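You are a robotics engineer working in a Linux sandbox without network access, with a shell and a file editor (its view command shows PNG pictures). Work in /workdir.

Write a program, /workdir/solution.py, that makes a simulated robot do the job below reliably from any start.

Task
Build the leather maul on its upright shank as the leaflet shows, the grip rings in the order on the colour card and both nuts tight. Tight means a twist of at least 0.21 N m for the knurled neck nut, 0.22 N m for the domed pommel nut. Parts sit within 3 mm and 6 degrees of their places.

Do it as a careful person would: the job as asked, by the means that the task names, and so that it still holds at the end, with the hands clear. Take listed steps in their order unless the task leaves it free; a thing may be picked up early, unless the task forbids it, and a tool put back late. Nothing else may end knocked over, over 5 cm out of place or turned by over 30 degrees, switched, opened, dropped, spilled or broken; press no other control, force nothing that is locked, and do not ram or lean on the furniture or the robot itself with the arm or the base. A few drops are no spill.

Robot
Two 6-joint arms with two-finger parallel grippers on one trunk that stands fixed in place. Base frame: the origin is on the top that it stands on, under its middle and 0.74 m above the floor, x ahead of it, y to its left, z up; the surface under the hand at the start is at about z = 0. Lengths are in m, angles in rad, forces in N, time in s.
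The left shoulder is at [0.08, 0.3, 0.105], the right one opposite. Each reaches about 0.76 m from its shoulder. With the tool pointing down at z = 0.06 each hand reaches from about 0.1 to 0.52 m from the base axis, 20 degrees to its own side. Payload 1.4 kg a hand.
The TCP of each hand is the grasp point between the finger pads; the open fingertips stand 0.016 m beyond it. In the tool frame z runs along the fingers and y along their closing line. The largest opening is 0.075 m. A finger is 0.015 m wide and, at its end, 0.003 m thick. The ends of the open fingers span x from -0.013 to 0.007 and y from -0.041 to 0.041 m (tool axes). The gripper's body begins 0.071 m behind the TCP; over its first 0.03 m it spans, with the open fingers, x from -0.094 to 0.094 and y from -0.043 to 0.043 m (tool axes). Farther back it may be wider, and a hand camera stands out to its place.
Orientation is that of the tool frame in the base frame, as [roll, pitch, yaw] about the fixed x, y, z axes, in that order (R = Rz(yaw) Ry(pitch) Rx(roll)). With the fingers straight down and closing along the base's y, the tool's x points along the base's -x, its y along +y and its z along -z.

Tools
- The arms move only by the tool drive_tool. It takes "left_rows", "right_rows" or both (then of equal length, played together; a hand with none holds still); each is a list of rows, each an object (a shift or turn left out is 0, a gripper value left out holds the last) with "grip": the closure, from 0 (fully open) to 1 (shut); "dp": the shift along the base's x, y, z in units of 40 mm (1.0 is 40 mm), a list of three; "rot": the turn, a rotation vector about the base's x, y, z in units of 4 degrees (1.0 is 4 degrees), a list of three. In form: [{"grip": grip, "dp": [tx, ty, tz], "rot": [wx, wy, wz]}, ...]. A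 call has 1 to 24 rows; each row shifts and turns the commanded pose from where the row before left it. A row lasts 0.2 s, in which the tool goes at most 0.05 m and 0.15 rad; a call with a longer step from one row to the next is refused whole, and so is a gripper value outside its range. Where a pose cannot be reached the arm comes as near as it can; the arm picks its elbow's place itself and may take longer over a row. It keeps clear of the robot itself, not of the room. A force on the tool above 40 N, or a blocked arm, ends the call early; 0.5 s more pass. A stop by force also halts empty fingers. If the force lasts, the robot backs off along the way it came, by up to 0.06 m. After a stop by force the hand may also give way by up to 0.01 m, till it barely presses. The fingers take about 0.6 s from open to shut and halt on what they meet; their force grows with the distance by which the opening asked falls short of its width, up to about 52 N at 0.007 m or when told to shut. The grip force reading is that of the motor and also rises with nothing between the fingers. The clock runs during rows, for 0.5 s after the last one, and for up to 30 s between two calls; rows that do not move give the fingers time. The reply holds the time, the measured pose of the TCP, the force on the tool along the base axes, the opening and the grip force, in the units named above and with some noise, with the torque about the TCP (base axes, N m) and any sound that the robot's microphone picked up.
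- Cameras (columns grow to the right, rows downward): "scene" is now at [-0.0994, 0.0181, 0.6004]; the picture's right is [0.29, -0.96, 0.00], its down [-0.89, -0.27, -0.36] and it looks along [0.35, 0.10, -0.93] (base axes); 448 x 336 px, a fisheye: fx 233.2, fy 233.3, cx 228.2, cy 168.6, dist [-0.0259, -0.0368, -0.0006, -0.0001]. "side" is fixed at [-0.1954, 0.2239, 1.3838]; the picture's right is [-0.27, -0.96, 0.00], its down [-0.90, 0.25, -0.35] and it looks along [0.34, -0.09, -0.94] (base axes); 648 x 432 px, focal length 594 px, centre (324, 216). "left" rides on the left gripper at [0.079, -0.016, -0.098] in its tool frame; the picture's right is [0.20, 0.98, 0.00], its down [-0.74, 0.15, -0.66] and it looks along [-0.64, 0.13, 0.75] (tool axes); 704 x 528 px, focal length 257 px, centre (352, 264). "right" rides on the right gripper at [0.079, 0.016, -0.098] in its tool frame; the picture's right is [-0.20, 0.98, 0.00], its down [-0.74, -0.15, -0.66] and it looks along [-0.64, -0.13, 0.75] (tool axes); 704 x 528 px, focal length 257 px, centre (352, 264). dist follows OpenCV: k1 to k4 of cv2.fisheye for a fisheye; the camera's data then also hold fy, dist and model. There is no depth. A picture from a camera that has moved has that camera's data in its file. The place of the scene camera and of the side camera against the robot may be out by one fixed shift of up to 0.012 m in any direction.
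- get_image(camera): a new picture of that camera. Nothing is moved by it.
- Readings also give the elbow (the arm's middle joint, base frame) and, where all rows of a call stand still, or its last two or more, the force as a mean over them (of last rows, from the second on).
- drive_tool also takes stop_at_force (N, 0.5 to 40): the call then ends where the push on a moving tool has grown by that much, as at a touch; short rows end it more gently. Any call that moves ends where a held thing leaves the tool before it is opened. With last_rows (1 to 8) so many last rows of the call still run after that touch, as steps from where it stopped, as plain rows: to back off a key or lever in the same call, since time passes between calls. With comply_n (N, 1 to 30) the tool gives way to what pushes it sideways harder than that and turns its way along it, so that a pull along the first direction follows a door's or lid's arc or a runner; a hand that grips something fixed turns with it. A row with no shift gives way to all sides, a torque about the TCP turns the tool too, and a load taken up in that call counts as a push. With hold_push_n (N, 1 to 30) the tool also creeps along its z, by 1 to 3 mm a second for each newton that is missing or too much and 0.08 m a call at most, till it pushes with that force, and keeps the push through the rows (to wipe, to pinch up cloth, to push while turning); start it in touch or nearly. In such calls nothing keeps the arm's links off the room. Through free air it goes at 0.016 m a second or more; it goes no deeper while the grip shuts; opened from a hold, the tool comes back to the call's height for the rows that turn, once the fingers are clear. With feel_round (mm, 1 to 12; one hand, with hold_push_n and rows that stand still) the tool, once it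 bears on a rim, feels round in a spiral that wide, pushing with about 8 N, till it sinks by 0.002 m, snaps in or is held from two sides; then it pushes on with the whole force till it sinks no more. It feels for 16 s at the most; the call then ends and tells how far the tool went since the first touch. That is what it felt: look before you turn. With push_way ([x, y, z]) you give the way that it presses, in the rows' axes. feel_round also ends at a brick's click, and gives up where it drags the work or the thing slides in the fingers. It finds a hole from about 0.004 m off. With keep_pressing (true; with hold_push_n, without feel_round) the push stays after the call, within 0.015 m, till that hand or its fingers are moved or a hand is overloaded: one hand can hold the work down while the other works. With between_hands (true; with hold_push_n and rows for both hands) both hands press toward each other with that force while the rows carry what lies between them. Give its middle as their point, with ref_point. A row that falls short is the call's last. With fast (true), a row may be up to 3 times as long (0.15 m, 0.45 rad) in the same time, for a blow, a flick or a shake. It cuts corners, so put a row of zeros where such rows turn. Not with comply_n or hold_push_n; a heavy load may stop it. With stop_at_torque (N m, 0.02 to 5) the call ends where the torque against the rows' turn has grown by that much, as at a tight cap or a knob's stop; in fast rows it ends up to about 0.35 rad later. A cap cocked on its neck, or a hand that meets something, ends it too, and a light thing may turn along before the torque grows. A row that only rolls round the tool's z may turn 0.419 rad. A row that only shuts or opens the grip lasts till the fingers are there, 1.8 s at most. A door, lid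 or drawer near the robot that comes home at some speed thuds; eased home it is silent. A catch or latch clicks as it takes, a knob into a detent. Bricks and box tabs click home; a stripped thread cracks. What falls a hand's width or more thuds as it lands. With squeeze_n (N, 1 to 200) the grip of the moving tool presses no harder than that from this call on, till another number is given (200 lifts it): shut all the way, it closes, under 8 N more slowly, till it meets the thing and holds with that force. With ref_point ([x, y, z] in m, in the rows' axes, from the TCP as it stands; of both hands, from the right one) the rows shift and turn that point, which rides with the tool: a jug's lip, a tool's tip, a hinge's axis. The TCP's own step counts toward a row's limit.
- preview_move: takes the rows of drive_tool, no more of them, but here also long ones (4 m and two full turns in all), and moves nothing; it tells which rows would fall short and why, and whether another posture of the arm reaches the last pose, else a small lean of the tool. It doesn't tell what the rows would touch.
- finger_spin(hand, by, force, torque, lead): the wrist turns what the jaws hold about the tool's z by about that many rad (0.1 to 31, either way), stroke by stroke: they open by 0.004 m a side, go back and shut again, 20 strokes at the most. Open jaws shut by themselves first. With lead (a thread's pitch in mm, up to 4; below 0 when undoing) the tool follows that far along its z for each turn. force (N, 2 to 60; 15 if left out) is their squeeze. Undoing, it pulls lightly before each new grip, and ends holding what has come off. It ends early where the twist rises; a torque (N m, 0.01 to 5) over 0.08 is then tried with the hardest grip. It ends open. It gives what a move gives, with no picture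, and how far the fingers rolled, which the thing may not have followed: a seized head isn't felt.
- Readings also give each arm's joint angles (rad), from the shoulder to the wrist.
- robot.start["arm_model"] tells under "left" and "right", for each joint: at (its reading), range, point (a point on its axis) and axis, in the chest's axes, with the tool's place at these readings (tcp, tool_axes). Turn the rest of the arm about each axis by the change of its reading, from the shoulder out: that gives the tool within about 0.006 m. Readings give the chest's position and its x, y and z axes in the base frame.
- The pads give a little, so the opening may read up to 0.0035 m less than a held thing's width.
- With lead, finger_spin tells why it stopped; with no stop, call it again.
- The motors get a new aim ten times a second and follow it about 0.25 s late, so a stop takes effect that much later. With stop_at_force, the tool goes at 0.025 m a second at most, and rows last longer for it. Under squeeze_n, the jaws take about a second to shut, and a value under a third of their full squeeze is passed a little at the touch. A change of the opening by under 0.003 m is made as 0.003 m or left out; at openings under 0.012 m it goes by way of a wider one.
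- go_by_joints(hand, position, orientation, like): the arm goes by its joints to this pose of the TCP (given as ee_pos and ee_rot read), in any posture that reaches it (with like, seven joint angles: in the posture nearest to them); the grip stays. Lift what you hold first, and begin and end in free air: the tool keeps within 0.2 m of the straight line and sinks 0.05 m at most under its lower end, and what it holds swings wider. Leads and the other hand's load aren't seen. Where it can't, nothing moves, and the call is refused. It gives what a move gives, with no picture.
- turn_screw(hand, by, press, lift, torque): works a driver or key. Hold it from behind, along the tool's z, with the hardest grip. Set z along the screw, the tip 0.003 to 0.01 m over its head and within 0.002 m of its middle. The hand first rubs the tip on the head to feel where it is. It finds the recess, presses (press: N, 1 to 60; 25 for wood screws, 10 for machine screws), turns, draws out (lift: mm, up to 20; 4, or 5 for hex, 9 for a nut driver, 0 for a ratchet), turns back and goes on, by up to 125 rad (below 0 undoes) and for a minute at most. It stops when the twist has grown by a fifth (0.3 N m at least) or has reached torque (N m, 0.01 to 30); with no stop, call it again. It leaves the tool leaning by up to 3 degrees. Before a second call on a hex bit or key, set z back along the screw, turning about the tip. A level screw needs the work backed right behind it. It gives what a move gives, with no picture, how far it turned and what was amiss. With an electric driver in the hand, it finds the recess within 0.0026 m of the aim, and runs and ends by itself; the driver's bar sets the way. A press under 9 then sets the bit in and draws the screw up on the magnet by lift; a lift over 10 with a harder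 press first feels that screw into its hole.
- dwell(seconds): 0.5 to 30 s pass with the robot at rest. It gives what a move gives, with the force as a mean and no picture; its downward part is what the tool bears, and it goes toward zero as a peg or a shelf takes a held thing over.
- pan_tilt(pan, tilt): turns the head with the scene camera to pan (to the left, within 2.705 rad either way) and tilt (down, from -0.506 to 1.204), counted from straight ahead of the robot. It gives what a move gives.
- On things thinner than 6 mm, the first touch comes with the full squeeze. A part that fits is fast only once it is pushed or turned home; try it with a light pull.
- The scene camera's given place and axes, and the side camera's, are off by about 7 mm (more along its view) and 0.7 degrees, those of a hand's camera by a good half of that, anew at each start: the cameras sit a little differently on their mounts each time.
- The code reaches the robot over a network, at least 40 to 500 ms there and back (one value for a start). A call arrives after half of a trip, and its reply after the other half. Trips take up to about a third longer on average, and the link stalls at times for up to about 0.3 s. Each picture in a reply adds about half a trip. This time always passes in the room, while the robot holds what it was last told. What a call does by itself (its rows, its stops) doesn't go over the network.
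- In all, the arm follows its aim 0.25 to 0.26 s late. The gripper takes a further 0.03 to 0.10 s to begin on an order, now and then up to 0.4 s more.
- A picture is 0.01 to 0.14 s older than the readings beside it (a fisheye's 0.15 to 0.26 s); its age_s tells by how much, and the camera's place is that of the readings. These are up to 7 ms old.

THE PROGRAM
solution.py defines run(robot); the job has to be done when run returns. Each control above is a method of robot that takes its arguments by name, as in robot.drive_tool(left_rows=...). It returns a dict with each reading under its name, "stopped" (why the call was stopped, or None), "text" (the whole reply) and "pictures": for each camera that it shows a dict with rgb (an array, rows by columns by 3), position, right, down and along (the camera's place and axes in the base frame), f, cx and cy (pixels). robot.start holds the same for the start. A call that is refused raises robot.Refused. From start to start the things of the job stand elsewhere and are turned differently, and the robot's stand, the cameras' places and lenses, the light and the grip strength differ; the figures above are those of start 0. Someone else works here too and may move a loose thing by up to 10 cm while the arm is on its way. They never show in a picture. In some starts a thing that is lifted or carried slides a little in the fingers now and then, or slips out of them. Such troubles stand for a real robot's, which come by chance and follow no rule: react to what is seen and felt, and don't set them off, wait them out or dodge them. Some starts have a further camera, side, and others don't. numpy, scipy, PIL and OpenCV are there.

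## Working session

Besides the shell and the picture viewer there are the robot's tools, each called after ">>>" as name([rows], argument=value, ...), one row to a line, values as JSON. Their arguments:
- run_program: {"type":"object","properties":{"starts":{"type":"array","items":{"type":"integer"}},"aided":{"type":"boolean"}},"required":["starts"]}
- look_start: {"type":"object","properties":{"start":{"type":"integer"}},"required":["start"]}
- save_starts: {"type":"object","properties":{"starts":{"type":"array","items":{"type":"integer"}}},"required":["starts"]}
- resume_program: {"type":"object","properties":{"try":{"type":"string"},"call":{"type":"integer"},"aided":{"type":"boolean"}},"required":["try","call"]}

Start 0 reads:
clock: 0.0
left_ee_pos: [0.3982, 0.2966, 0.1031]
left_ee_rot: [-3.136, -0.021, 3.142]
left_force: [0.6, 0.1, 0.7]
left_wrist_torque: [0.02, 0.01, -0.02]
left_finger_gap: 0.0749
left_gripper_force: 0.0
left_joint angles: [0.007, 0.45, 0.0, 1.361, 1.349, 1.566, 0.007]
left_elbow: [0.1948, 0.2992, 0.3429]
right_ee_pos: [0.3993, -0.2966, 0.1159]
right_ee_rot: [3.136, -0.029, 3.14]
right_force: [0.3, 0.2, -0.5]
right_wrist_torque: [0.01, 0.0, -0.01]
right_finger_gap: 0.0749
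right_gripper_force: 0.1
right_joint angles: [0.007, 0.466, 0.0, 1.288, 1.417, 1.566, 0.007]
right_elbow: [0.1991, -0.299, 0.3409]
chest position: [-0.0001, 0.0001, 0.1051]
chest axes: [[1.0, 0.0, 0.0], [0.0, 1.0, 0.0], [0.0, 0.0, 1.0]]
head pan, tilt: [0.29, 1.201]
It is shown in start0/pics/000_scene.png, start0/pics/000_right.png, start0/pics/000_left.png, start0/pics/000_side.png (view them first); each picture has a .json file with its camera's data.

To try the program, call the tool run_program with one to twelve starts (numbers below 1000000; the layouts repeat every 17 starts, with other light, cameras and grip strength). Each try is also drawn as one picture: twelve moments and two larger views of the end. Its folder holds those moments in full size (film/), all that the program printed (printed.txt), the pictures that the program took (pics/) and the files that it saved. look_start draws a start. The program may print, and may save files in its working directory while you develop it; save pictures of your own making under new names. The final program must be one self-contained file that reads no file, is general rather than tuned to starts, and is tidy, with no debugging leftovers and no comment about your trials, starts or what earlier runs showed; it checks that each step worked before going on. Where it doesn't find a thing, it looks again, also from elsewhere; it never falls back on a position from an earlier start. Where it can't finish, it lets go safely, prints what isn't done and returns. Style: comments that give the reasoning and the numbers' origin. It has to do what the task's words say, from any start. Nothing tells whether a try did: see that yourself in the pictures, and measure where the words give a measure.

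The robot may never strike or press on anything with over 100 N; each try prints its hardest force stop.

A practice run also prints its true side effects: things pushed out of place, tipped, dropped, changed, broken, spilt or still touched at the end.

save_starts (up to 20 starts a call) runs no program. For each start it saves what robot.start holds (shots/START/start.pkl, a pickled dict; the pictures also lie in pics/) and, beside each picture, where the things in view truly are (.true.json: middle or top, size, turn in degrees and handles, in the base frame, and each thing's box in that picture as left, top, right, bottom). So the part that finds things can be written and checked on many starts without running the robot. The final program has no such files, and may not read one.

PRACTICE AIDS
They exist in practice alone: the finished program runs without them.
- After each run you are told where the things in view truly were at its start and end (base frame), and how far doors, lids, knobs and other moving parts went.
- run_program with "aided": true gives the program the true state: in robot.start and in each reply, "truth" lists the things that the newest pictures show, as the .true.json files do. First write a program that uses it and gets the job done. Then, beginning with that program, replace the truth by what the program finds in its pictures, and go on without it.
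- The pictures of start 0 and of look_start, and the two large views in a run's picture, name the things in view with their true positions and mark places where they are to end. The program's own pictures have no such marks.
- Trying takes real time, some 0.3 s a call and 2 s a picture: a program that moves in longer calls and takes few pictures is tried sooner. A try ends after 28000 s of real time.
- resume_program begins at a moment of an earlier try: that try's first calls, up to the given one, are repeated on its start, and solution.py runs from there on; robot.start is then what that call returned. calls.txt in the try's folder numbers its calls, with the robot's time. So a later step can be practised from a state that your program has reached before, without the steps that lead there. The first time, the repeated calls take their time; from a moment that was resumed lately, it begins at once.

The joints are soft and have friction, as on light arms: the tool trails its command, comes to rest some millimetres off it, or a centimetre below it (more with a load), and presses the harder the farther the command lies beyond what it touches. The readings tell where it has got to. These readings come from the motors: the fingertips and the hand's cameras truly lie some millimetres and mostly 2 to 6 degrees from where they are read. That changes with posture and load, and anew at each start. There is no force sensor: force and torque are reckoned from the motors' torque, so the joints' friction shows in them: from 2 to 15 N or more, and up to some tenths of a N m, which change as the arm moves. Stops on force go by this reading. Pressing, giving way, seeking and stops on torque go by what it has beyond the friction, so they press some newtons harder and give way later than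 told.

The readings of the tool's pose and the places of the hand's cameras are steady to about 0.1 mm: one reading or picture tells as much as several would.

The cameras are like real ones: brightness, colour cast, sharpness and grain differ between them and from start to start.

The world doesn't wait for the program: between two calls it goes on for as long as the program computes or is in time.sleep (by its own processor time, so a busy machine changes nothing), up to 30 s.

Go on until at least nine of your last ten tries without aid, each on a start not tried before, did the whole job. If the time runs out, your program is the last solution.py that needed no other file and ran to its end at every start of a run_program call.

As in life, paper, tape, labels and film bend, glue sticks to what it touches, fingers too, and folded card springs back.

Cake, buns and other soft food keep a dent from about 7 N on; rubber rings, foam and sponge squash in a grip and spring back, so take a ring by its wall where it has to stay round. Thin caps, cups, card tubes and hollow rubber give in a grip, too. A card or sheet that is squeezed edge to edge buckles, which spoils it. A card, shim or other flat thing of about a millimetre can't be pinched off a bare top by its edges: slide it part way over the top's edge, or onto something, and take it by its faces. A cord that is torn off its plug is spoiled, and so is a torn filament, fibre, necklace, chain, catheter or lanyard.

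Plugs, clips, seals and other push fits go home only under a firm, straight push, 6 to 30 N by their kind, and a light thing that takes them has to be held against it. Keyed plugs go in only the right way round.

```bash
cd /workdir; ls -laR . | head -60; for f in start0/pics/*.json; do echo $f; cat $f; echo; done; nproc; free -g; python3 -V
```

```text
.:
total 16
drwxr-xr-x  4 agent agent 4096 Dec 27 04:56 .
drwxr-xr-x 22 root  root  4096 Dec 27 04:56 ..
drwxr-xr-x  2 agent agent 4096 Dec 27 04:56 pics
drwxr-xr-x  3 agent agent 4096 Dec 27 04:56 start0

./pics:
total 8
drwxr-xr-x 2 agent agent 4096 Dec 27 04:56 .
drwxr-xr-x 4 agent agent 4096 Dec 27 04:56 ..

./start0:
total 12
drwxr-xr-x 3 agent agent 4096 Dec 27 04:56 .
drwxr-xr-x 4 agent agent 4096 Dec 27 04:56 ..
drwxr-xr-x 2 agent agent 4096 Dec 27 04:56 pics

./start0/pics:
total 1488
drwxr-xr-x 2 agent agent   4096 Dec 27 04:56 .
drwxr-xr-x 3 agent agent   4096 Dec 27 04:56 ..
-rw-r--r-- 1 agent agent    199 Jan  1  1970 000_left.json
-rw-r--r-- 1 agent agent 374254 Jan  1  1970 000_left.png
-rw-r--r-- 1 agent agent    199 Jan  1  1970 000_right.json
-rw-r--r-- 1 agent agent 492610 Jan  1  1970 000_right.png
-rw-r--r-- 1 agent agent    276 Jan  1  1970 000_scene.json
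-rw-r--r-- 1 agent agent 231440 Jan  1  1970 000_scene.png
-rw-r--r-- 1 agent agent    200 Jan  1  1970 000_side.json
-rw-r--r-- 1 agent agent 391434 Jan  1  1970 000_side.png
start0/pics/000_left.json
{"position": [0.3216, 0.2809, 0.2028], "right": [-0.2049, 0.9788, -0.0019], "down": [0.7512, 0.1585, 0.6408], "along": [0.6275, 0.1298, -0.7678], "f": 257.3, "cx": 352.0, "cy": 264.0, "age_s": 0.026}
start0/pics/000_right.json
{"position": [0.3241, -0.281, 0.2161], "right": [0.2031, 0.9791, -0.002], "down": [0.7576, -0.1559, 0.6339], "along": [0.6203, -0.1303, -0.7734], "f": 257.3, "cx": 352.0, "cy": 264.0, "age_s": 0.025}
start0/pics/000_scene.json
{"position": [-0.0994, 0.0181, 0.6004], "right": [0.286, -0.9582, 0.0], "down": [-0.8931, -0.2666, -0.3624], "along": [0.3472, 0.1036, -0.932], "f": 233.2, "cx": 228.2, "cy": 168.6, "fy": 233.3, "dist": [-0.0259, -0.0368, -0.0006, -0.0001], "model": "fisheye", "age_s": 0.191}
start0/pics/000_side.json
{"position": [-0.1954, 0.2239, 1.3838], "right": [-0.2684, -0.9633, 0.0], "down": [-0.9031, 0.2516, -0.3481], "along": [0.3353, -0.0934, -0.9375], "f": 593.5, "cx": 324.0, "cy": 216.0, "age_s": 0.075}
2
               total        used        free      shared  buff/cache   available
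Mem:               3           0           3           0           0           3
Swap:              0           0           0
Python 3.13.15
```

View /workdir/start0/pics/000_scene.png

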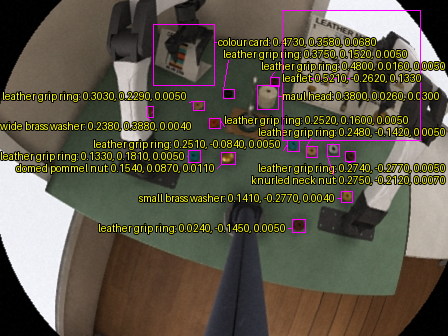

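View /workdir/start0/pics/000_side.png

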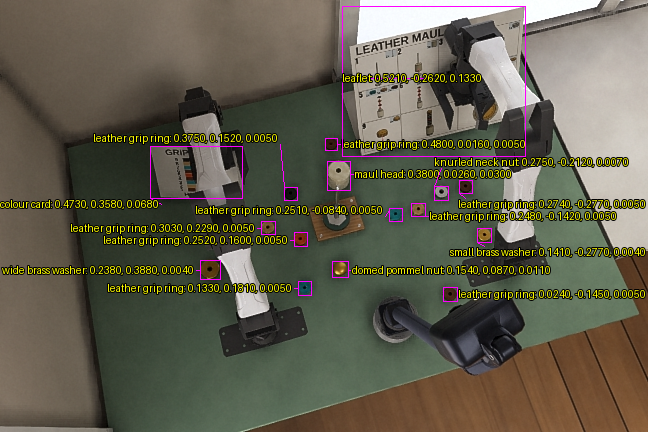

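View /workdir/start0/pics/000_left.png

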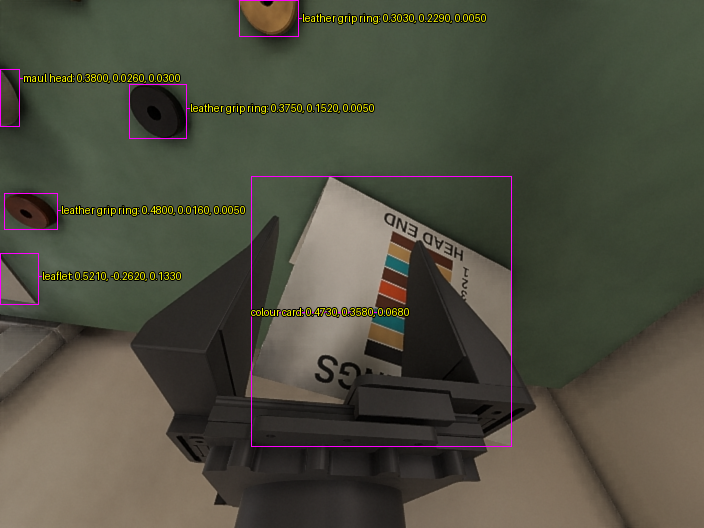

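View /workdir/start0/pics/000_right.png

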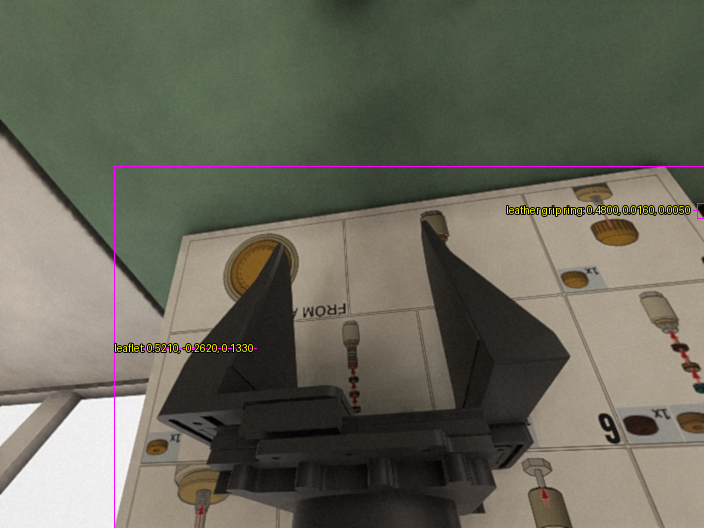

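>>> save_starts(starts=[0,1,2,3,4,5,6,7,8,9,10,11,12,13,14,15,16])

```text
shots/0: start.pkl, pics/000_scene.true.json, pics/000_right.true.json, pics/000_left.true.json, pics/000_side.true.json
shots/1: start.pkl, pics/000_scene.true.json, pics/000_right.true.json, pics/000_left.true.json, pics/000_side.true.json
shots/2: start.pkl, pics/000_scene.true.json, pics/000_right.true.json, pics/000_left.true.json, pics/000_side.true.json
shots/3: start.pkl, pics/000_scene.true.json, pics/000_right.true.json, pics/000_left.true.json, pics/000_side.true.json
shots/4: start.pkl, pics/000_scene.true.json, pics/000_right.true.json, pics/000_left.true.json, pics/000_side.true.json
shots/5: start.pkl, pics/000_scene.true.json, pics/000_right.true.json, pics/000_left.true.json, pics/000_side.true.json
shots/6: start.pkl, pics/000_scene.true.json, pics/000_right.true.json, pics/000_left.true.json, pics/000_side.true.json
shots/7: start.pkl, pics/000_scene.true.json, pics/000_right.true.json, pics/000_left.true.json, pics/000_side.true.json
shots/8: start.pkl, pics/000_scene.true.json, pics/000_right.true.json, pics/000_left.true.json, pics/000_side.true.json
shots/9: start.pkl, pics/000_scene.true.json, pics/000_right.true.json, pics/000_left.true.json, pics/000_side.true.json
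shots/10: start.pkl, pics/000_scene.true.json, pics/000_right.true.json, pics/000_left.true.json, pics/000_side.true.json
shots/11: start.pkl, pics/000_scene.true.json, pics/000_right.true.json, pics/000_left.true.json, pics/000_side.true.json
shots/12: start.pkl, pics/000_scene.true.json, pics/000_right.true.json, pics/000_left.true.json, pics/000_side.true.json
shots/13: start.pkl, pics/000_scene.true.json, pics/000_right.true.json, pics/000_left.true.json, pics/000_side.true.json
shots/14: start.pkl, pics/000_scene.true.json, pics/000_right.true.json, pics/000_left.true.json, pics/000_side.true.json
shots/15: start.pkl, pics/000_scene.true.json, pics/000_right.true.json, pics/000_left.true.json, pics/000_side.true.json
shots/16: start.pkl, pics/000_scene.true.json, pics/000_right.true.json, pics/000_left.true.json, pics/000_side.true.json
```

```bash
cd /workdir; ls -R shots/0 shots/1; cat shots/0/pics/000_side.true.json; echo; python3 -c "
import pickle
d=pickle.load(open('shots/0/start.pkl','rb'))
for k,v in d.items():
    if k=='pictures':
        for c,p in v.items(): print(c,{a:(b.shape if hasattr(b,'shape') and a=='rgb' else b) for a,b in p.items()})
    else: print(k,':',v)
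"; pip list 2>/dev/null
```

```text
shots/0:
pics
start.pkl

shots/0/pics:
000_left.json
000_left.png
000_left.true.json
000_right.json
000_right.png
000_right.true.json
000_scene.json
000_scene.png
000_scene.true.json
000_side.json
000_side.png
000_side.true.json

shots/1:
pics
start.pkl

shots/1/pics:
000_left.json
000_left.png
000_left.true.json
000_right.json
000_right.png
000_right.true.json
000_scene.json
000_scene.png
000_scene.true.json
000_side.json
000_side.png
000_side.true.json
{"time_s": 0.0, "things": [{"name": "maul head", "centre": [0.38, 0.026, 0.03], "size": [0.056, 0.056, 0.06], "yaw": 109.0, "tilt": 0, "foot_top_z": [0.0, 0.06], "box": [327, 161, 350, 190]}, {"name": "wide brass washer", "centre": [0.238, 0.388, 0.004], "size": [0.046, 0.046, 0.008], "yaw": 100.0, "tilt": 0, "foot_top_z": [0.0, 0.008], "box": [200, 260, 220, 279]}, {"name": "leather grip ring", "centre": [0.274, -0.277, 0.005], "size": [0.032, 0.032, 0.01], "yaw": 88.0, "tilt": 0, "foot_top_z": [0.0, 0.01], "box": [459, 180, 472, 193]}, {"name": "leather grip ring", "centre": [0.303, 0.229, 0.005], "size": [0.032, 0.032, 0.01], "yaw": -41.0, "tilt": 0, "foot_top_z": [0.0, 0.01], "box": [261, 221, 275, 234]}, {"name": "leather grip ring", "centre": [0.251, -0.084, 0.005], "size": [0.032, 0.032, 0.01], "yaw": 87.0, "tilt": 0, "foot_top_z": [0.0, 0.01], "box": [389, 208, 402, 221]}, {"name": "leather grip ring", "centre": [0.48, 0.016, 0.005], "size": [0.032, 0.032, 0.01], "yaw": 152.0, "tilt": 0, "foot_top_z": [0.0, 0.01], "box": [325, 138, 337, 150]}, {"name": "leather grip ring", "centre": [0.252, 0.16, 0.005], "size": [0.032, 0.032, 0.01], "yaw": 106.0, "tilt": 0, "foot_top_z": [0.0, 0.01], "box": [294, 232, 307, 246]}, {"name": "leather grip ring", "centre": [0.024, -0.145, 0.005],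 "size": [0.032, 0.032, 0.01], "yaw": 115.0, "tilt": 0, "foot_top_z": [0.0, 0.01], "box": [443, 287, 457, 301]}, {"name": "leather grip ring", "centre": [0.133, 0.181, 0.005], "size": [0.032, 0.032, 0.01], "yaw": 146.0, "tilt": 0, "foot_top_z": [0.0, 0.01], "box": [298, 281, 311, 295]}, {"name": "leather grip ring", "centre": [0.248, -0.142, 0.005], "size": [0.032, 0.032, 0.01], "yaw": -154.0, "tilt": 0, "foot_top_z": [0.0, 0.01], "box": [411, 203, 425, 216]}, {"name": "leather grip ring", "centre": [0.375, 0.152, 0.005], "size": [0.032, 0.032, 0.01], "yaw": -72.0, "tilt": 0, "foot_top_z": [0.0, 0.01], "box": [284, 187, 297, 200]}, {"name": "small brass washer", "centre": [0.141, -0.277, 0.004], "size": [0.032, 0.032, 0.008], "yaw": -141.0, "tilt": 0, "foot_top_z": [0.0, 0.008], "box": [477, 228, 491, 242]}, {"name": "knurled neck nut", "centre": [0.275, -0.212, 0.007], "size": [0.033, 0.033, 0.014], "yaw": -41.0, "tilt": 0, "foot_top_z": [0.0, 0.014], "box": [434, 186, 448, 200]}, {"name": "domed pommel nut", "centre": [0.154, 0.087, 0.011], "size": [0.036, 0.036, 0.022], "yaw": 161.0, "tilt": 0, "foot_top_z": [0.0, 0.022], "box": [332, 261, 348, 277]}, {"name": "colour card", "centre": [0.473, 0.358, 0.068], "size": [0.2, 0.1, 0.135], "yaw": -107.0, "tilt": 0, "foot_top_z": [0.0, 0.135], "box": [150, 146, 242, 198]}, {"name": "leaflet", "centre": [0.521, -0.262, 0.133], "size": [0.42, 0.193, 0.265], "yaw": -91.0, "tilt": 0, "foot_top_z": [0.0, 0.265], "box": [342, 6, 525, 156]}]}
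stopped : None
text : clock: 0.0
left_ee_pos: [0.3982, 0.2966, 0.1031]
left_ee_rot: [-3.136, -0.021, 3.142]
left_force: [0.6, 0.1, 0.7]
left_wrist_torque: [0.02, 0.01, -0.02]
left_finger_gap: 0.0749
left_gripper_force: 0.0
left_joint angles: [0.007, 0.45, 0.0, 1.361, 1.349, 1.566, 0.007]
left_elbow: [0.1948, 0.2992, 0.3429]
right_ee_pos: [0.3993, -0.2966, 0.1159]
right_ee_rot: [3.136, -0.029, 3.14]
right_force: [0.3, 0.2, -0.5]
right_wrist_torque: [0.01, 0.0, -0.01]
right_finger_gap: 0.0749
right_gripper_force: 0.1
right_joint angles: [0.007, 0.466, 0.0, 1.288, 1.417, 1.566, 0.007]
right_elbow: [0.1991, -0.299, 0.3409]
chest position: [-0.0001, 0.0001, 0.1051]
chest axes: [[1.0, 0.0, 0.0], [0.0, 1.0, 0.0], [0.0, 0.0, 1.0]]
head pan, tilt: [0.29, 1.201]
clock : 0.0
left_ee_pos : [0.3982, 0.2966, 0.1031]
left_ee_rot : [-3.136, -0.021, 3.142]
left_force : [0.6, 0.1, 0.7]
left_wrist_torque : [0.02, 0.01, -0.02]
left_finger_gap : 0.0749
left_gripper_force : 0.0
left_joint angles : [0.007, 0.45, 0.0, 1.361, 1.349, 1.566, 0.007]
left_elbow : [0.1948, 0.2992, 0.3429]
right_ee_pos : [0.3993, -0.2966, 0.1159]
right_ee_rot : [3.136, -0.029, 3.14]
right_force : [0.3, 0.2, -0.5]
right_wrist_torque : [0.01, 0.0, -0.01]
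right_finger_gap : 0.0749
right_gripper_force : 0.1
right_joint angles : [0.007, 0.466, 0.0, 1.288, 1.417, 1.566, 0.007]
right_elbow : [0.1991, -0.299, 0.3409]
chest position : [-0.0001, 0.0001, 0.1051]
chest axes : [[1.0, 0.0, 0.0], [0.0, 1.0, 0.0], [0.0, 0.0, 1.0]]
head pan, tilt : [0.29, 1.201]
scene {'position': array([-0.0994,  0.0181,  0.6004]), 'right': array([ 0.286 , -0.9582,  0.    ]), 'down': array([-0.8931, -0.2666, -0.3624]), 'along': array([ 0.3472,  0.1036, -0.932 ]), 'f': 233.2, 'cx': 228.2, 'cy': 168.6, 'fy': 233.3, 'dist': array([-0.0259, -0.0368, -0.0006, -0.0001]), 'model': 'fisheye', 'age_s': 0.191, 'rgb': (336, 448, 3)}
right {'position': array([ 0.3241, -0.281 ,  0.2161]), 'right': array([ 0.2031,  0.9791, -0.002 ]), 'down': array([ 0.7576, -0.1559,  0.6339]), 'along': array([ 0.6203, -0.1303, -0.7734]), 'f': 257.3, 'cx': 352.0, 'cy': 264.0, 'age_s': 0.025, 'rgb': (528, 704, 3)}
left {'position': array([0.3216, 0.2809, 0.2028]), 'right': array([-0.2049,  0.9788, -0.0019]), 'down': array([0.7512, 0.1585, 0.6408]), 'along': array([ 0.6275,  0.1298, -0.7678]), 'f': 257.3, 'cx': 352.0, 'cy': 264.0, 'age_s': 0.026, 'rgb': (528, 704, 3)}
side {'position': array([-0.1954,  0.2239,  1.3838]), 'right': array([-0.2684, -0.9633,  0.    ]), 'down': array([-0.9031,  0.2516, -0.3481]), 'along': array([ 0.3353, -0.0934, -0.9375]), 'f': 593.5, 'cx': 324.0, 'cy': 216.0, 'age_s': 0.075, 'rgb': (432, 648, 3)}
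arm_model : {'left': {'at': [0.00663, 0.45012, 0.0, 1.36205, 1.35001, 1.56556, 0.0075], 'range': [[-2.58309, 3.01942], [-1.53589, 2.05949], [0.0, 0.0], [0.03491, 3.05433], [-1.53589, 1.53589], [0.03491, 3.10669], [-2.05949, 2.05949]], 'point': [[0.06, 0.3, -0.0409], [0.08, 0.2998, 0.0], [0.08, 0.2998, 0.0], [0.1948, 0.2991, 0.2377], [0.4471, 0.2974, 0.2374], [0.485, 0.2972, 0.1626], [0.4448, 0.2972, 0.1282]], 'axis': [[0.0, 0.0, -1.0], [0.0067, 1.0, 0.0], [0.0, 0.0, 0.0], [0.0067, 1.0, 0.0], [0.0067, 1.0, 0.0], [0.9998, -0.0067, -0.0206], [0.0206, 0.005, 0.9998]], 'slides': [False, False, False, False, False, False, False], 'tcp': [0.3981, 0.2966, -0.0019], 'tool_axes': [[-0.9998, -0.0008, 0.0206], [-0.0009, 1.0, -0.005], [-0.0206, -0.005, -0.9998]]}, 'right': {'at': [0.00646, 0.46653, 0.0, 1.2884, 1.41686, 1.56539, 0.00785], 'range': [[-2.58309, 3.01942], [-1.53589, 2.05949], [0.0, 0.0], [0.03491, 3.05433], [-1.53589, 1.53589], [0.03491, 3.10669], [-2.05949, 2.05949]], 'point': [[0.06, -0.3, -0.0409], [0.08, -0.2998, 0.0], [0.08, -0.2998, 0.0], [0.1987, -0.2991, 0.2358], [0.4506, -0.2974, 0.25], [0.4878, -0.2972, 0.1748], [0.4473, -0.2973, 0.1407]], 'axis': [[0.0, 0.0, 1.0], [-0.0065, 1.0, 0.0], [0.0, 0.0, 0.0], [-0.0065, 1.0, 0.0], [-0.0065, 1.0, 0.0], [-0.9995, -0.0065, 0.0302], [-0.0303, 0.0052, -0.9995]], 'slides': [False, False, False, False, False, False, False], 'tcp': [0.3993, -0.2966, 0.0111], 'tool_axes': [[-0.9995, 0.0013, 0.0303], [0.0015, 1.0, 0.0052], [-0.0303, 0.0052, -0.9995]]}}
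```

```bash
cd /workdir; mkdir -p dev view; cat > dev/mont.py <<'E'
import pickle,sys,numpy as np,cv2
def load(s): return pickle.load(open(f'/workdir/shots/{s}/start.pkl','rb'))
def mont(ims,n):
    while len(ims)%n: ims.append(np.zeros_like(ims[0]))
    return np.vstack([np.hstack(ims[i:i+n]) for i in range(0,len(ims),n)])
def save(p,im): cv2.imwrite('/workdir/view/'+p,cv2.cvtColor(im,cv2.COLOR_RGB2BGR))
if __name__=='__main__':
    save('side_a.png',mont([load(s)['pictures']['side']['rgb'] for s in range(9)],3))
    save('side_b.png',mont([load(s)['pictures']['side']['rgb'] for s in range(9,17)],3))
    save('scene_a.png',mont([load(s)['pictures']['scene']['rgb'] for s in range(16)],4))
E
python3 dev/mont.py; python3 -c "
import cv2,scipy,numpy;print(cv2.__version__,scipy.__version__,numpy.__version__)"; which gcc g++ cc; python3 -c "import matplotlib" ; python3 -c "import torch"; python3 -c "import sklearn"
```

```text
4.12.0 1.16.1 2.3.5which: no gcc in (/usr/local/sbin:/usr/local/bin:/usr/sbin:/usr/bin:/sbin:/bin)
which: no g++ in (/usr/local/sbin:/usr/local/bin:/usr/sbin:/usr/bin:/sbin:/bin)
which: no cc in (/usr/local/sbin:/usr/local/bin:/usr/sbin:/usr/bin:/sbin:/bin)
Traceback (most recent call last):
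  File "<string>", line 1, in <module>
    import matplotlib
ModuleNotFoundError: No module named 'matplotlib'
Traceback (most recent call last):
  File "<string>", line 1, in <module>
    import torch
ModuleNotFoundError: No module named 'torch'
Traceback (most recent call last):
  File "<string>", line 1, in <module>
    import sklearn
ModuleNotFoundError: No module named 'sklearn'
```

View /workdir/view/side_a.png

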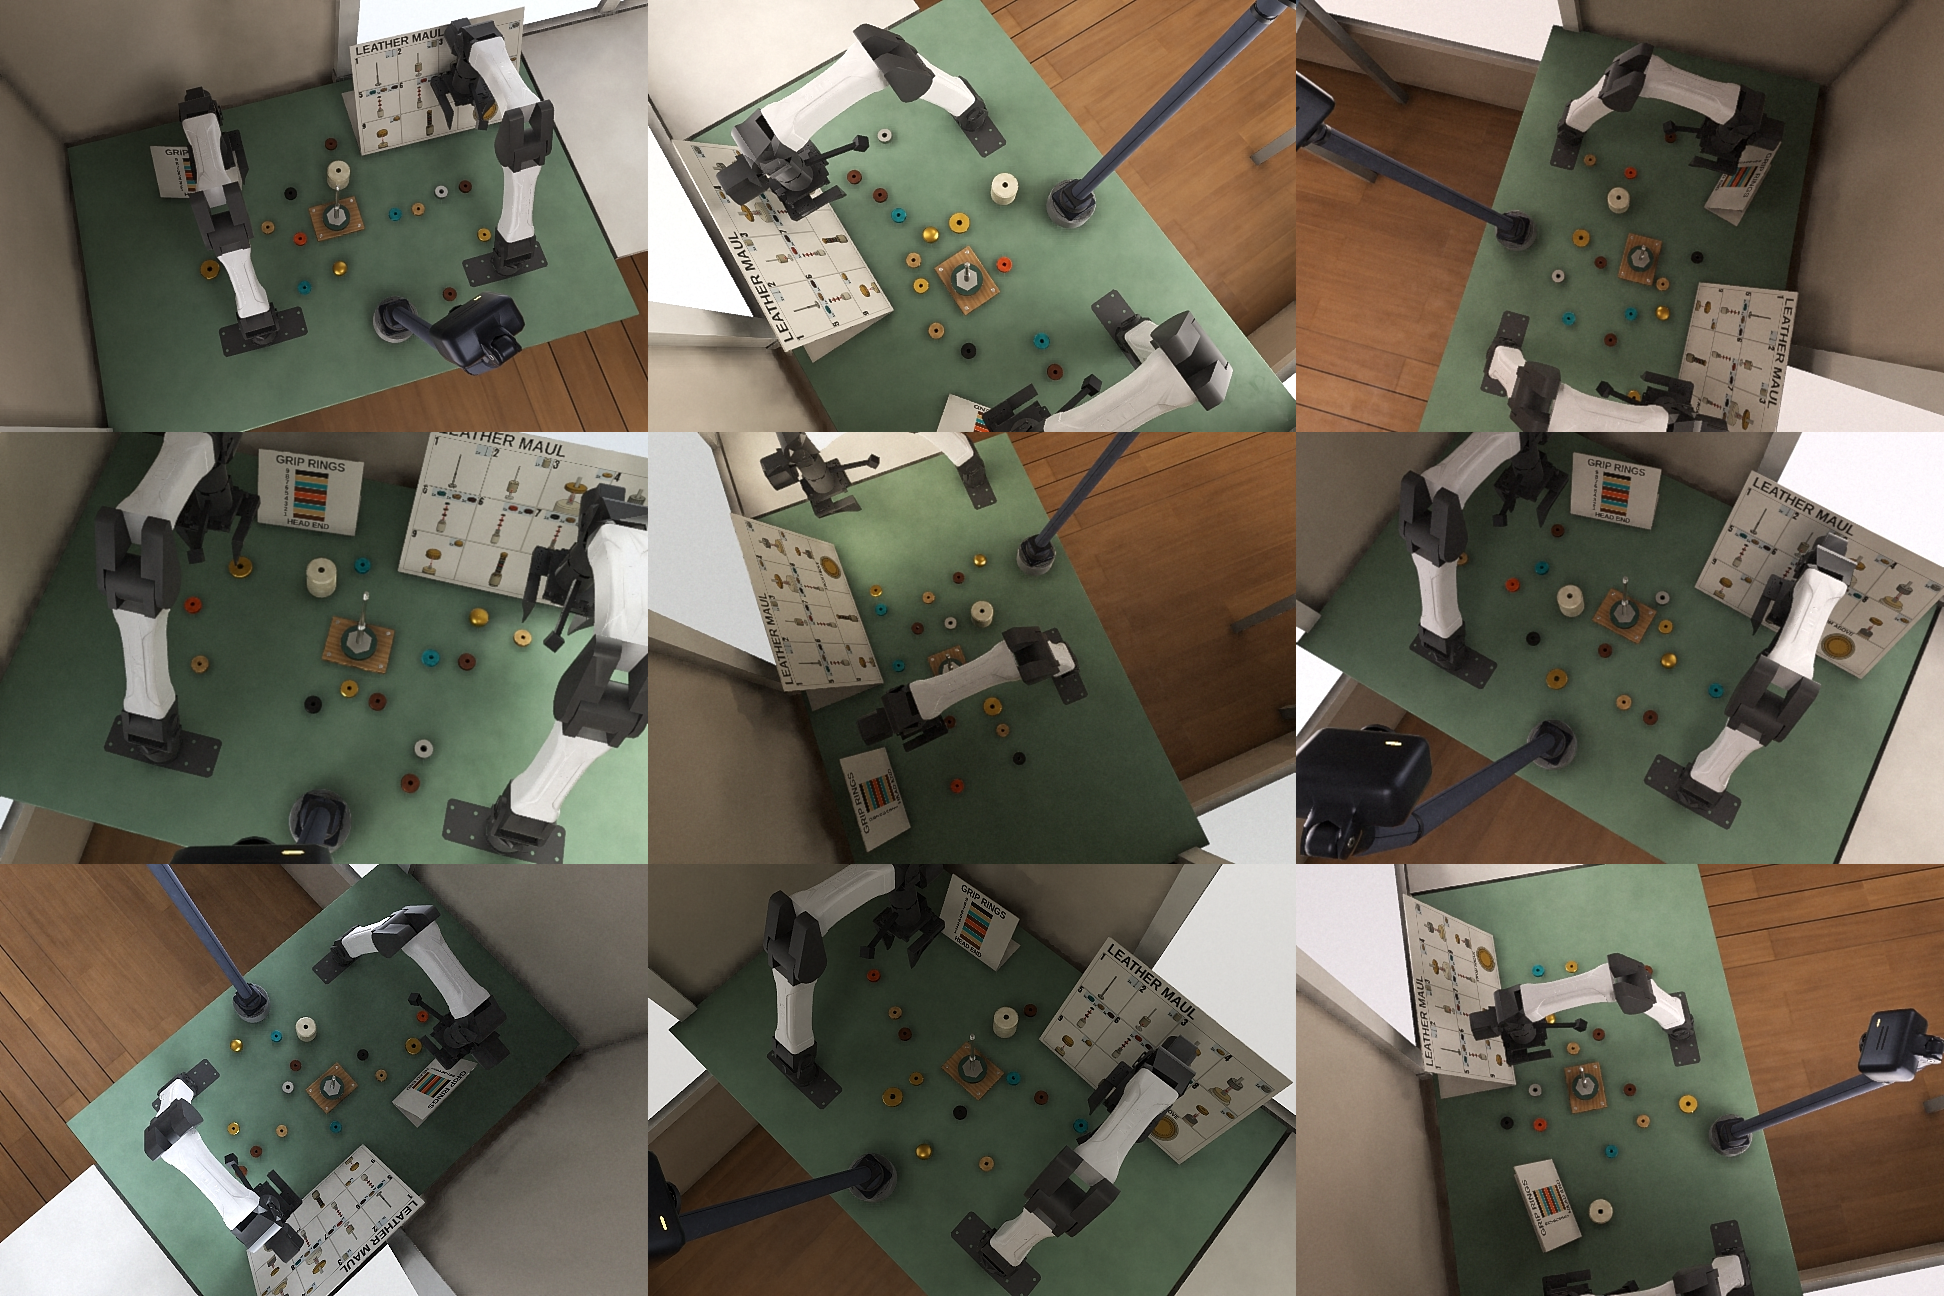

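View /workdir/view/scene_a.png

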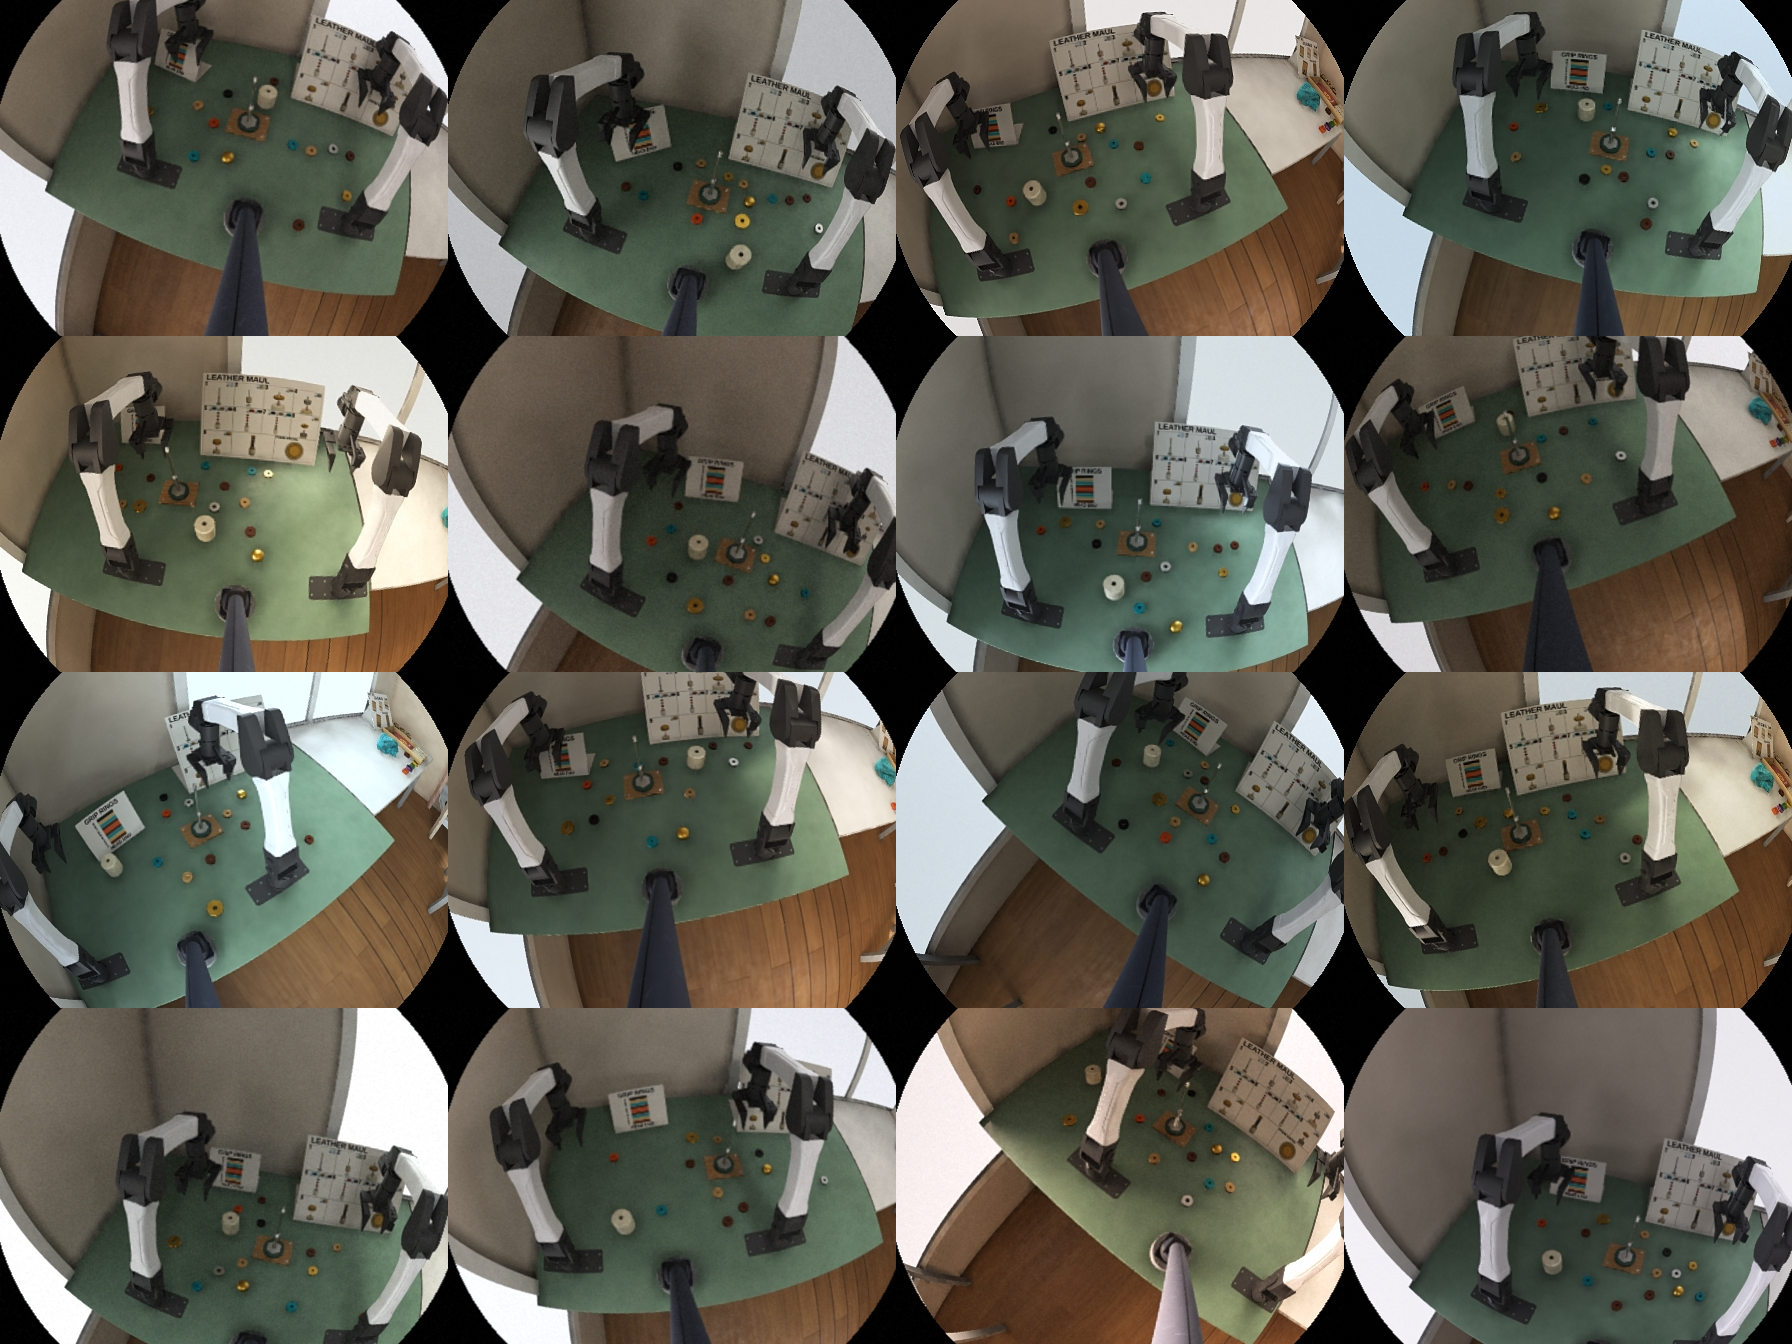

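```bash
cd /workdir; cat > dev/stats.py <<'E'
import json,glob,pickle,numpy as np,cv2
from mont import *
def truth(s):
    T={}
    for f in glob.glob(f'/workdir/shots/{s}/pics/*.true.json'):
        for t in json.load(open(f))['things']:
            T[(t['name'],tuple(t['centre']))]=t
    return list(T.values())
if __name__=='__main__':
  ims=[]
  for s in range(17):
    d=load(s); T=truth(s)
    print(s,len(T),list(d['pictures']),'L',d['left_ee_pos'],d['left_ee_rot'],'R',d['right_ee_pos'],d['right_ee_rot'],d['head pan, tilt'],d['chest position'], d['arm_model']['left']['point'][0])
    im=np.full((400,480,3),255,np.uint8)
    P=lambda x,y:(int(240-y*400),int(340-x*400))
    for y in(.3,-.3): cv2.circle(im,P(.06,y),16,(0,0,0),-1)
    cv2.circle(im,P(0,0),3,(0,0,0),-1)
    for t in T:
        c=t['centre'];sz=t['size']
        if t['name'] in('colour card','leaflet'):
            a=np.radians(t['yaw']);u=np.array([np.cos(a),np.sin(a)]);v=np.array([-u[1],u[0]])
            pts=[P(*(np.array(c[:2])+i*u*sz[0]/2+j*v*sz[1]/2)) for i,j in((1,1),(1,-1),(-1,-1),(-1,1))]
            cv2.polylines(im,[np.array(pts)],True,(0,0,255),1)
            print('    ',t['name'],c,sz,t['yaw'])
        else:
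            col={'maul head':(128,128,128),'wide brass washer':(200,200,0),'small brass washer':(255,150,0),'knurled neck nut':(0,0,255),'domed pommel nut':(255,0,255)}.get(t['name'],(150,70,30))
            cv2.circle(im,P(c[0],c[1]),int(sz[0]*200),col,-1)
    cv2.putText(im,str(s),(5,25),0,.8,(0,0,0));cv2.rectangle(im,(0,0),(479,399),(0,0,0))
    ims.append(im)
  save('lay.png',mont(ims,4))
  import collections
  S=collections.defaultdict(set)
  for s in range(17):
    for t in truth(s): S[t['name']].add((tuple(t['size']),t['tilt']))
  print(S)
E
cd dev; python3 stats.py
```

```text
0 16 ['scene', 'right', 'left', 'side'] L [0.3982, 0.2966, 0.1031] [-3.136, -0.021, 3.142] R [0.3993, -0.2966, 0.1159] [3.136, -0.029, 3.14] [0.29, 1.201] [-0.0001, 0.0001, 0.1051] [0.06, 0.3, -0.0409]
     colour card [0.473, 0.358, 0.068] [0.2, 0.1, 0.135] -107.0
     leaflet [0.521, -0.262, 0.133] [0.42, 0.193, 0.265] -91.0
1 16 ['scene', 'right', 'left', 'side'] L [0.306, 0.2966, 0.1182] [-3.137, -0.016, 3.141] R [0.3979, -0.2967, 0.1179] [3.137, -0.035, -3.14] [0.293, 0.942] [-0.0, -0.0, 0.1051] [0.06, 0.3, -0.0409]
     colour card [0.416, 0.291, 0.068] [0.2, 0.1, 0.135] -53.0
     leaflet [0.536, -0.234, 0.133] [0.42, 0.193, 0.265] -91.0
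2 16 ['scene', 'right', 'left', 'side'] L [0.3976, 0.2965, 0.1072] [-3.136, -0.023, 3.142] R [0.398, -0.297, 0.1174] [3.136, -0.033, -3.141] [-0.337, 1.031] [-0.0, 0.0, 0.105] [0.06, 0.3, -0.0409]
     colour card [0.539, 0.269, 0.068] [0.2, 0.1, 0.135] -107.0
     leaflet [0.586, -0.221, 0.133] [0.42, 0.193, 0.265] -90.0
3 16 ['scene', 'right', 'left', 'side'] L [0.3972, 0.2963, 0.1031] [-3.134, -0.025, 3.141] R [0.3978, -0.2973, 0.1248] [3.136, -0.031, -3.124] [0.264, 1.063] [0.0, -0.0, 0.105] [0.06, 0.3, -0.0409]
     leaflet [0.599, -0.24, 0.133] [0.42, 0.193, 0.265] -90.0
     colour card [0.603, 0.175, 0.068] [0.2, 0.1, 0.135] -85.0
4 16 ['scene', 'right', 'left', 'side'] L [0.3964, 0.2966, 0.1091] [-3.136, -0.028, 3.141] R [0.3982, -0.297, 0.1172] [3.138, -0.033, 3.14] [0.106, 1.019] [0.0002, 0.0001, 0.105] [0.06, 0.3, -0.0409]
     colour card [0.606, 0.422, 0.068] [0.2, 0.1, 0.135] -92.0
5 16 ['scene', 'right', 'left', 'side'] L [0.397, 0.2964, 0.1113] [-3.137, -0.026, 3.142] R [0.3951, -0.2971, 0.1204] [3.14, -0.044, 3.138] [0.412, 0.822] [0.0002, -0.0001, 0.1049] [0.06, 0.3, -0.0409]
     leaflet [0.558, -0.312, 0.133] [0.42, 0.193, 0.265] -92.0
     colour card [0.575, 0.171, 0.068] [0.2, 0.1, 0.135] -74.0
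6 16 ['scene', 'right', 'left', 'side'] L [0.3983, 0.2969, 0.1096] [-3.138, -0.021, -3.14] R [0.3976, -0.2969, 0.1177] [3.138, -0.037, 3.14] [0.096, 0.84] [-0.0, -0.0, 0.1051] [0.06, 0.3, -0.0409]
     colour card [0.516, 0.211, 0.068] [0.2, 0.1, 0.135] -87.0
     leaflet [0.599, -0.24, 0.133] [0.42, 0.193, 0.265] -90.0
7 16 ['scene', 'right', 'left', 'side'] L [0.3971, 0.2967, 0.117] [-3.136, -0.024, -3.142] R [0.3981, -0.2968, 0.1247] [3.138, -0.03, -3.141] [-0.316, 1.185] [-0.0, -0.0001, 0.105] [0.06, 0.3, -0.0409]
     leaflet [0.58, -0.269, 0.133] [0.42, 0.193, 0.265] -93.0
     colour card [0.61, 0.246, 0.068] [0.2, 0.1, 0.135] -87.0
8 16 ['scene', 'right', 'left', 'side'] L [0.3963, 0.2966, 0.11] [-3.138, -0.028, 3.142] R [0.3969, -0.2966, 0.1182] [3.136, -0.038, 3.14] [-0.539, 0.993] [-0.0001, -0.0001, 0.1047] [0.06, 0.3, -0.0409]
     colour card [0.472, 0.081, 0.068] [0.2, 0.1, 0.135] -78.0
9 16 ['scene', 'right', 'left', 'side'] L [0.3965, 0.2971, 0.1106] [-3.14, -0.028, -3.14] R [0.397, -0.2968, 0.1186] [3.14, -0.037, 3.141] [-0.168, 1.201] [-0.0002, -0.0001, 0.1049] [0.06, 0.3, -0.0409]
     colour card [0.482, 0.279, 0.068] [0.2, 0.1, 0.135] -102.0
     leaflet [0.599, -0.24, 0.133] [0.42, 0.193, 0.265] -90.0
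10 16 ['scene', 'right', 'left', 'side'] L [0.3946, 0.297, 0.1112] [-3.138, -0.035, -3.14] R [0.396, -0.2966, 0.1193] [3.139, -0.04, 3.133] [0.635, 1.201] [0.0001, -0.0001, 0.105] [0.06, 0.3, -0.0409]
     leaflet [0.573, -0.231, 0.133] [0.42, 0.193, 0.265] -89.0
     colour card [0.62, 0.218, 0.068] [0.2, 0.1, 0.135] -103.0
11 16 ['scene', 'right', 'left', 'side'] L [0.396, 0.297, 0.11] [-3.138, -0.03, -3.139] R [0.3981, -0.2962, 0.1178] [3.136, -0.035, -3.14] [-0.298, 1.014] [0.0, -0.0, 0.1047] [0.06, 0.3, -0.0409]
     leaflet [0.594, -0.218, 0.133] [0.42, 0.193, 0.265] -91.0
     colour card [0.626, 0.14, 0.068] [0.2, 0.1, 0.135] -98.0
12 16 ['scene', 'right', 'left', 'side'] L [0.3969, 0.2966, 0.1103] [-3.138, -0.026, 3.141] R [0.3973, -0.2966, 0.1182] [3.138, -0.035, 3.14] [0.318, 0.71] [0.0001, 0.0003, 0.1048] [0.06, 0.3, -0.0409]
     leaflet [0.578, -0.242, 0.133] [0.42, 0.193, 0.265] -88.0
     colour card [0.612, 0.227, 0.068] [0.2, 0.1, 0.135] -87.0
13 16 ['scene', 'right', 'left', 'side'] L [0.3984, 0.2968, 0.1093] [-3.136, -0.02, -3.141] R [0.3979, -0.2964, 0.1179] [3.138, -0.035, 3.141] [-0.119, 0.99] [0.0, 0.0001, 0.105] [0.06, 0.3, -0.0409]
     leaflet [0.555, -0.499, 0.133] [0.42, 0.193, 0.265] -95.0
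14 16 ['scene', 'right', 'left', 'side'] L [0.3981, 0.2966, 0.1077] [-3.138, -0.023, -3.141] R [0.3972, -0.2971, 0.1188] [3.14, -0.034, 3.138] [0.689, 1.159] [0.0001, 0.0, 0.1051] [0.06, 0.3, -0.0409]
     colour card [0.622, 0.416, 0.068] [0.2, 0.1, 0.135] -102.0
15 16 ['scene', 'right', 'left', 'side'] L [0.3981, 0.2966, 0.1096] [-3.138, -0.019, -3.14] R [0.398, -0.2968, 0.1179] [3.14, -0.035, 3.131] [0.358, 0.709] [-0.0, 0.0, 0.105] [0.06, 0.3, -0.0409]
     colour card [0.579, 0.253, 0.068] [0.2, 0.1, 0.135] -85.0
     leaflet [0.599, -0.24, 0.133] [0.42, 0.193, 0.265] -90.0
16 16 ['scene', 'right', 'left', 'side'] L [0.3959, 0.2967, 0.1186] [-3.138, -0.03, 3.141] R [0.3994, -0.2971, 0.1256] [3.135, -0.025, -3.123] [0.005, 0.733] [-0.0, -0.0003, 0.1048] [0.06, 0.3, -0.0409]
     leaflet [0.549, -0.39, 0.133] [0.42, 0.193, 0.265] -90.0
defaultdict(<class 'set'>, {'maul head': {((0.056, 0.056, 0.06), 0)}, 'wide brass washer': {((0.046, 0.046, 0.008), 0)}, 'leather grip ring': {((0.032, 0.032, 0.01), 0)}, 'small brass washer': {((0.032, 0.032, 0.008), 0)}, 'knurled neck nut': {((0.033, 0.033, 0.014), 0)}, 'domed pommel nut': {((0.036, 0.036, 0.022), 0)}, 'colour card': {((0.2, 0.1, 0.135), 0)}, 'leaflet': {((0.42, 0.193, 0.265), 0)}, 'maul shank': {((0.042, 0.048, 0.203), 0)}})
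```

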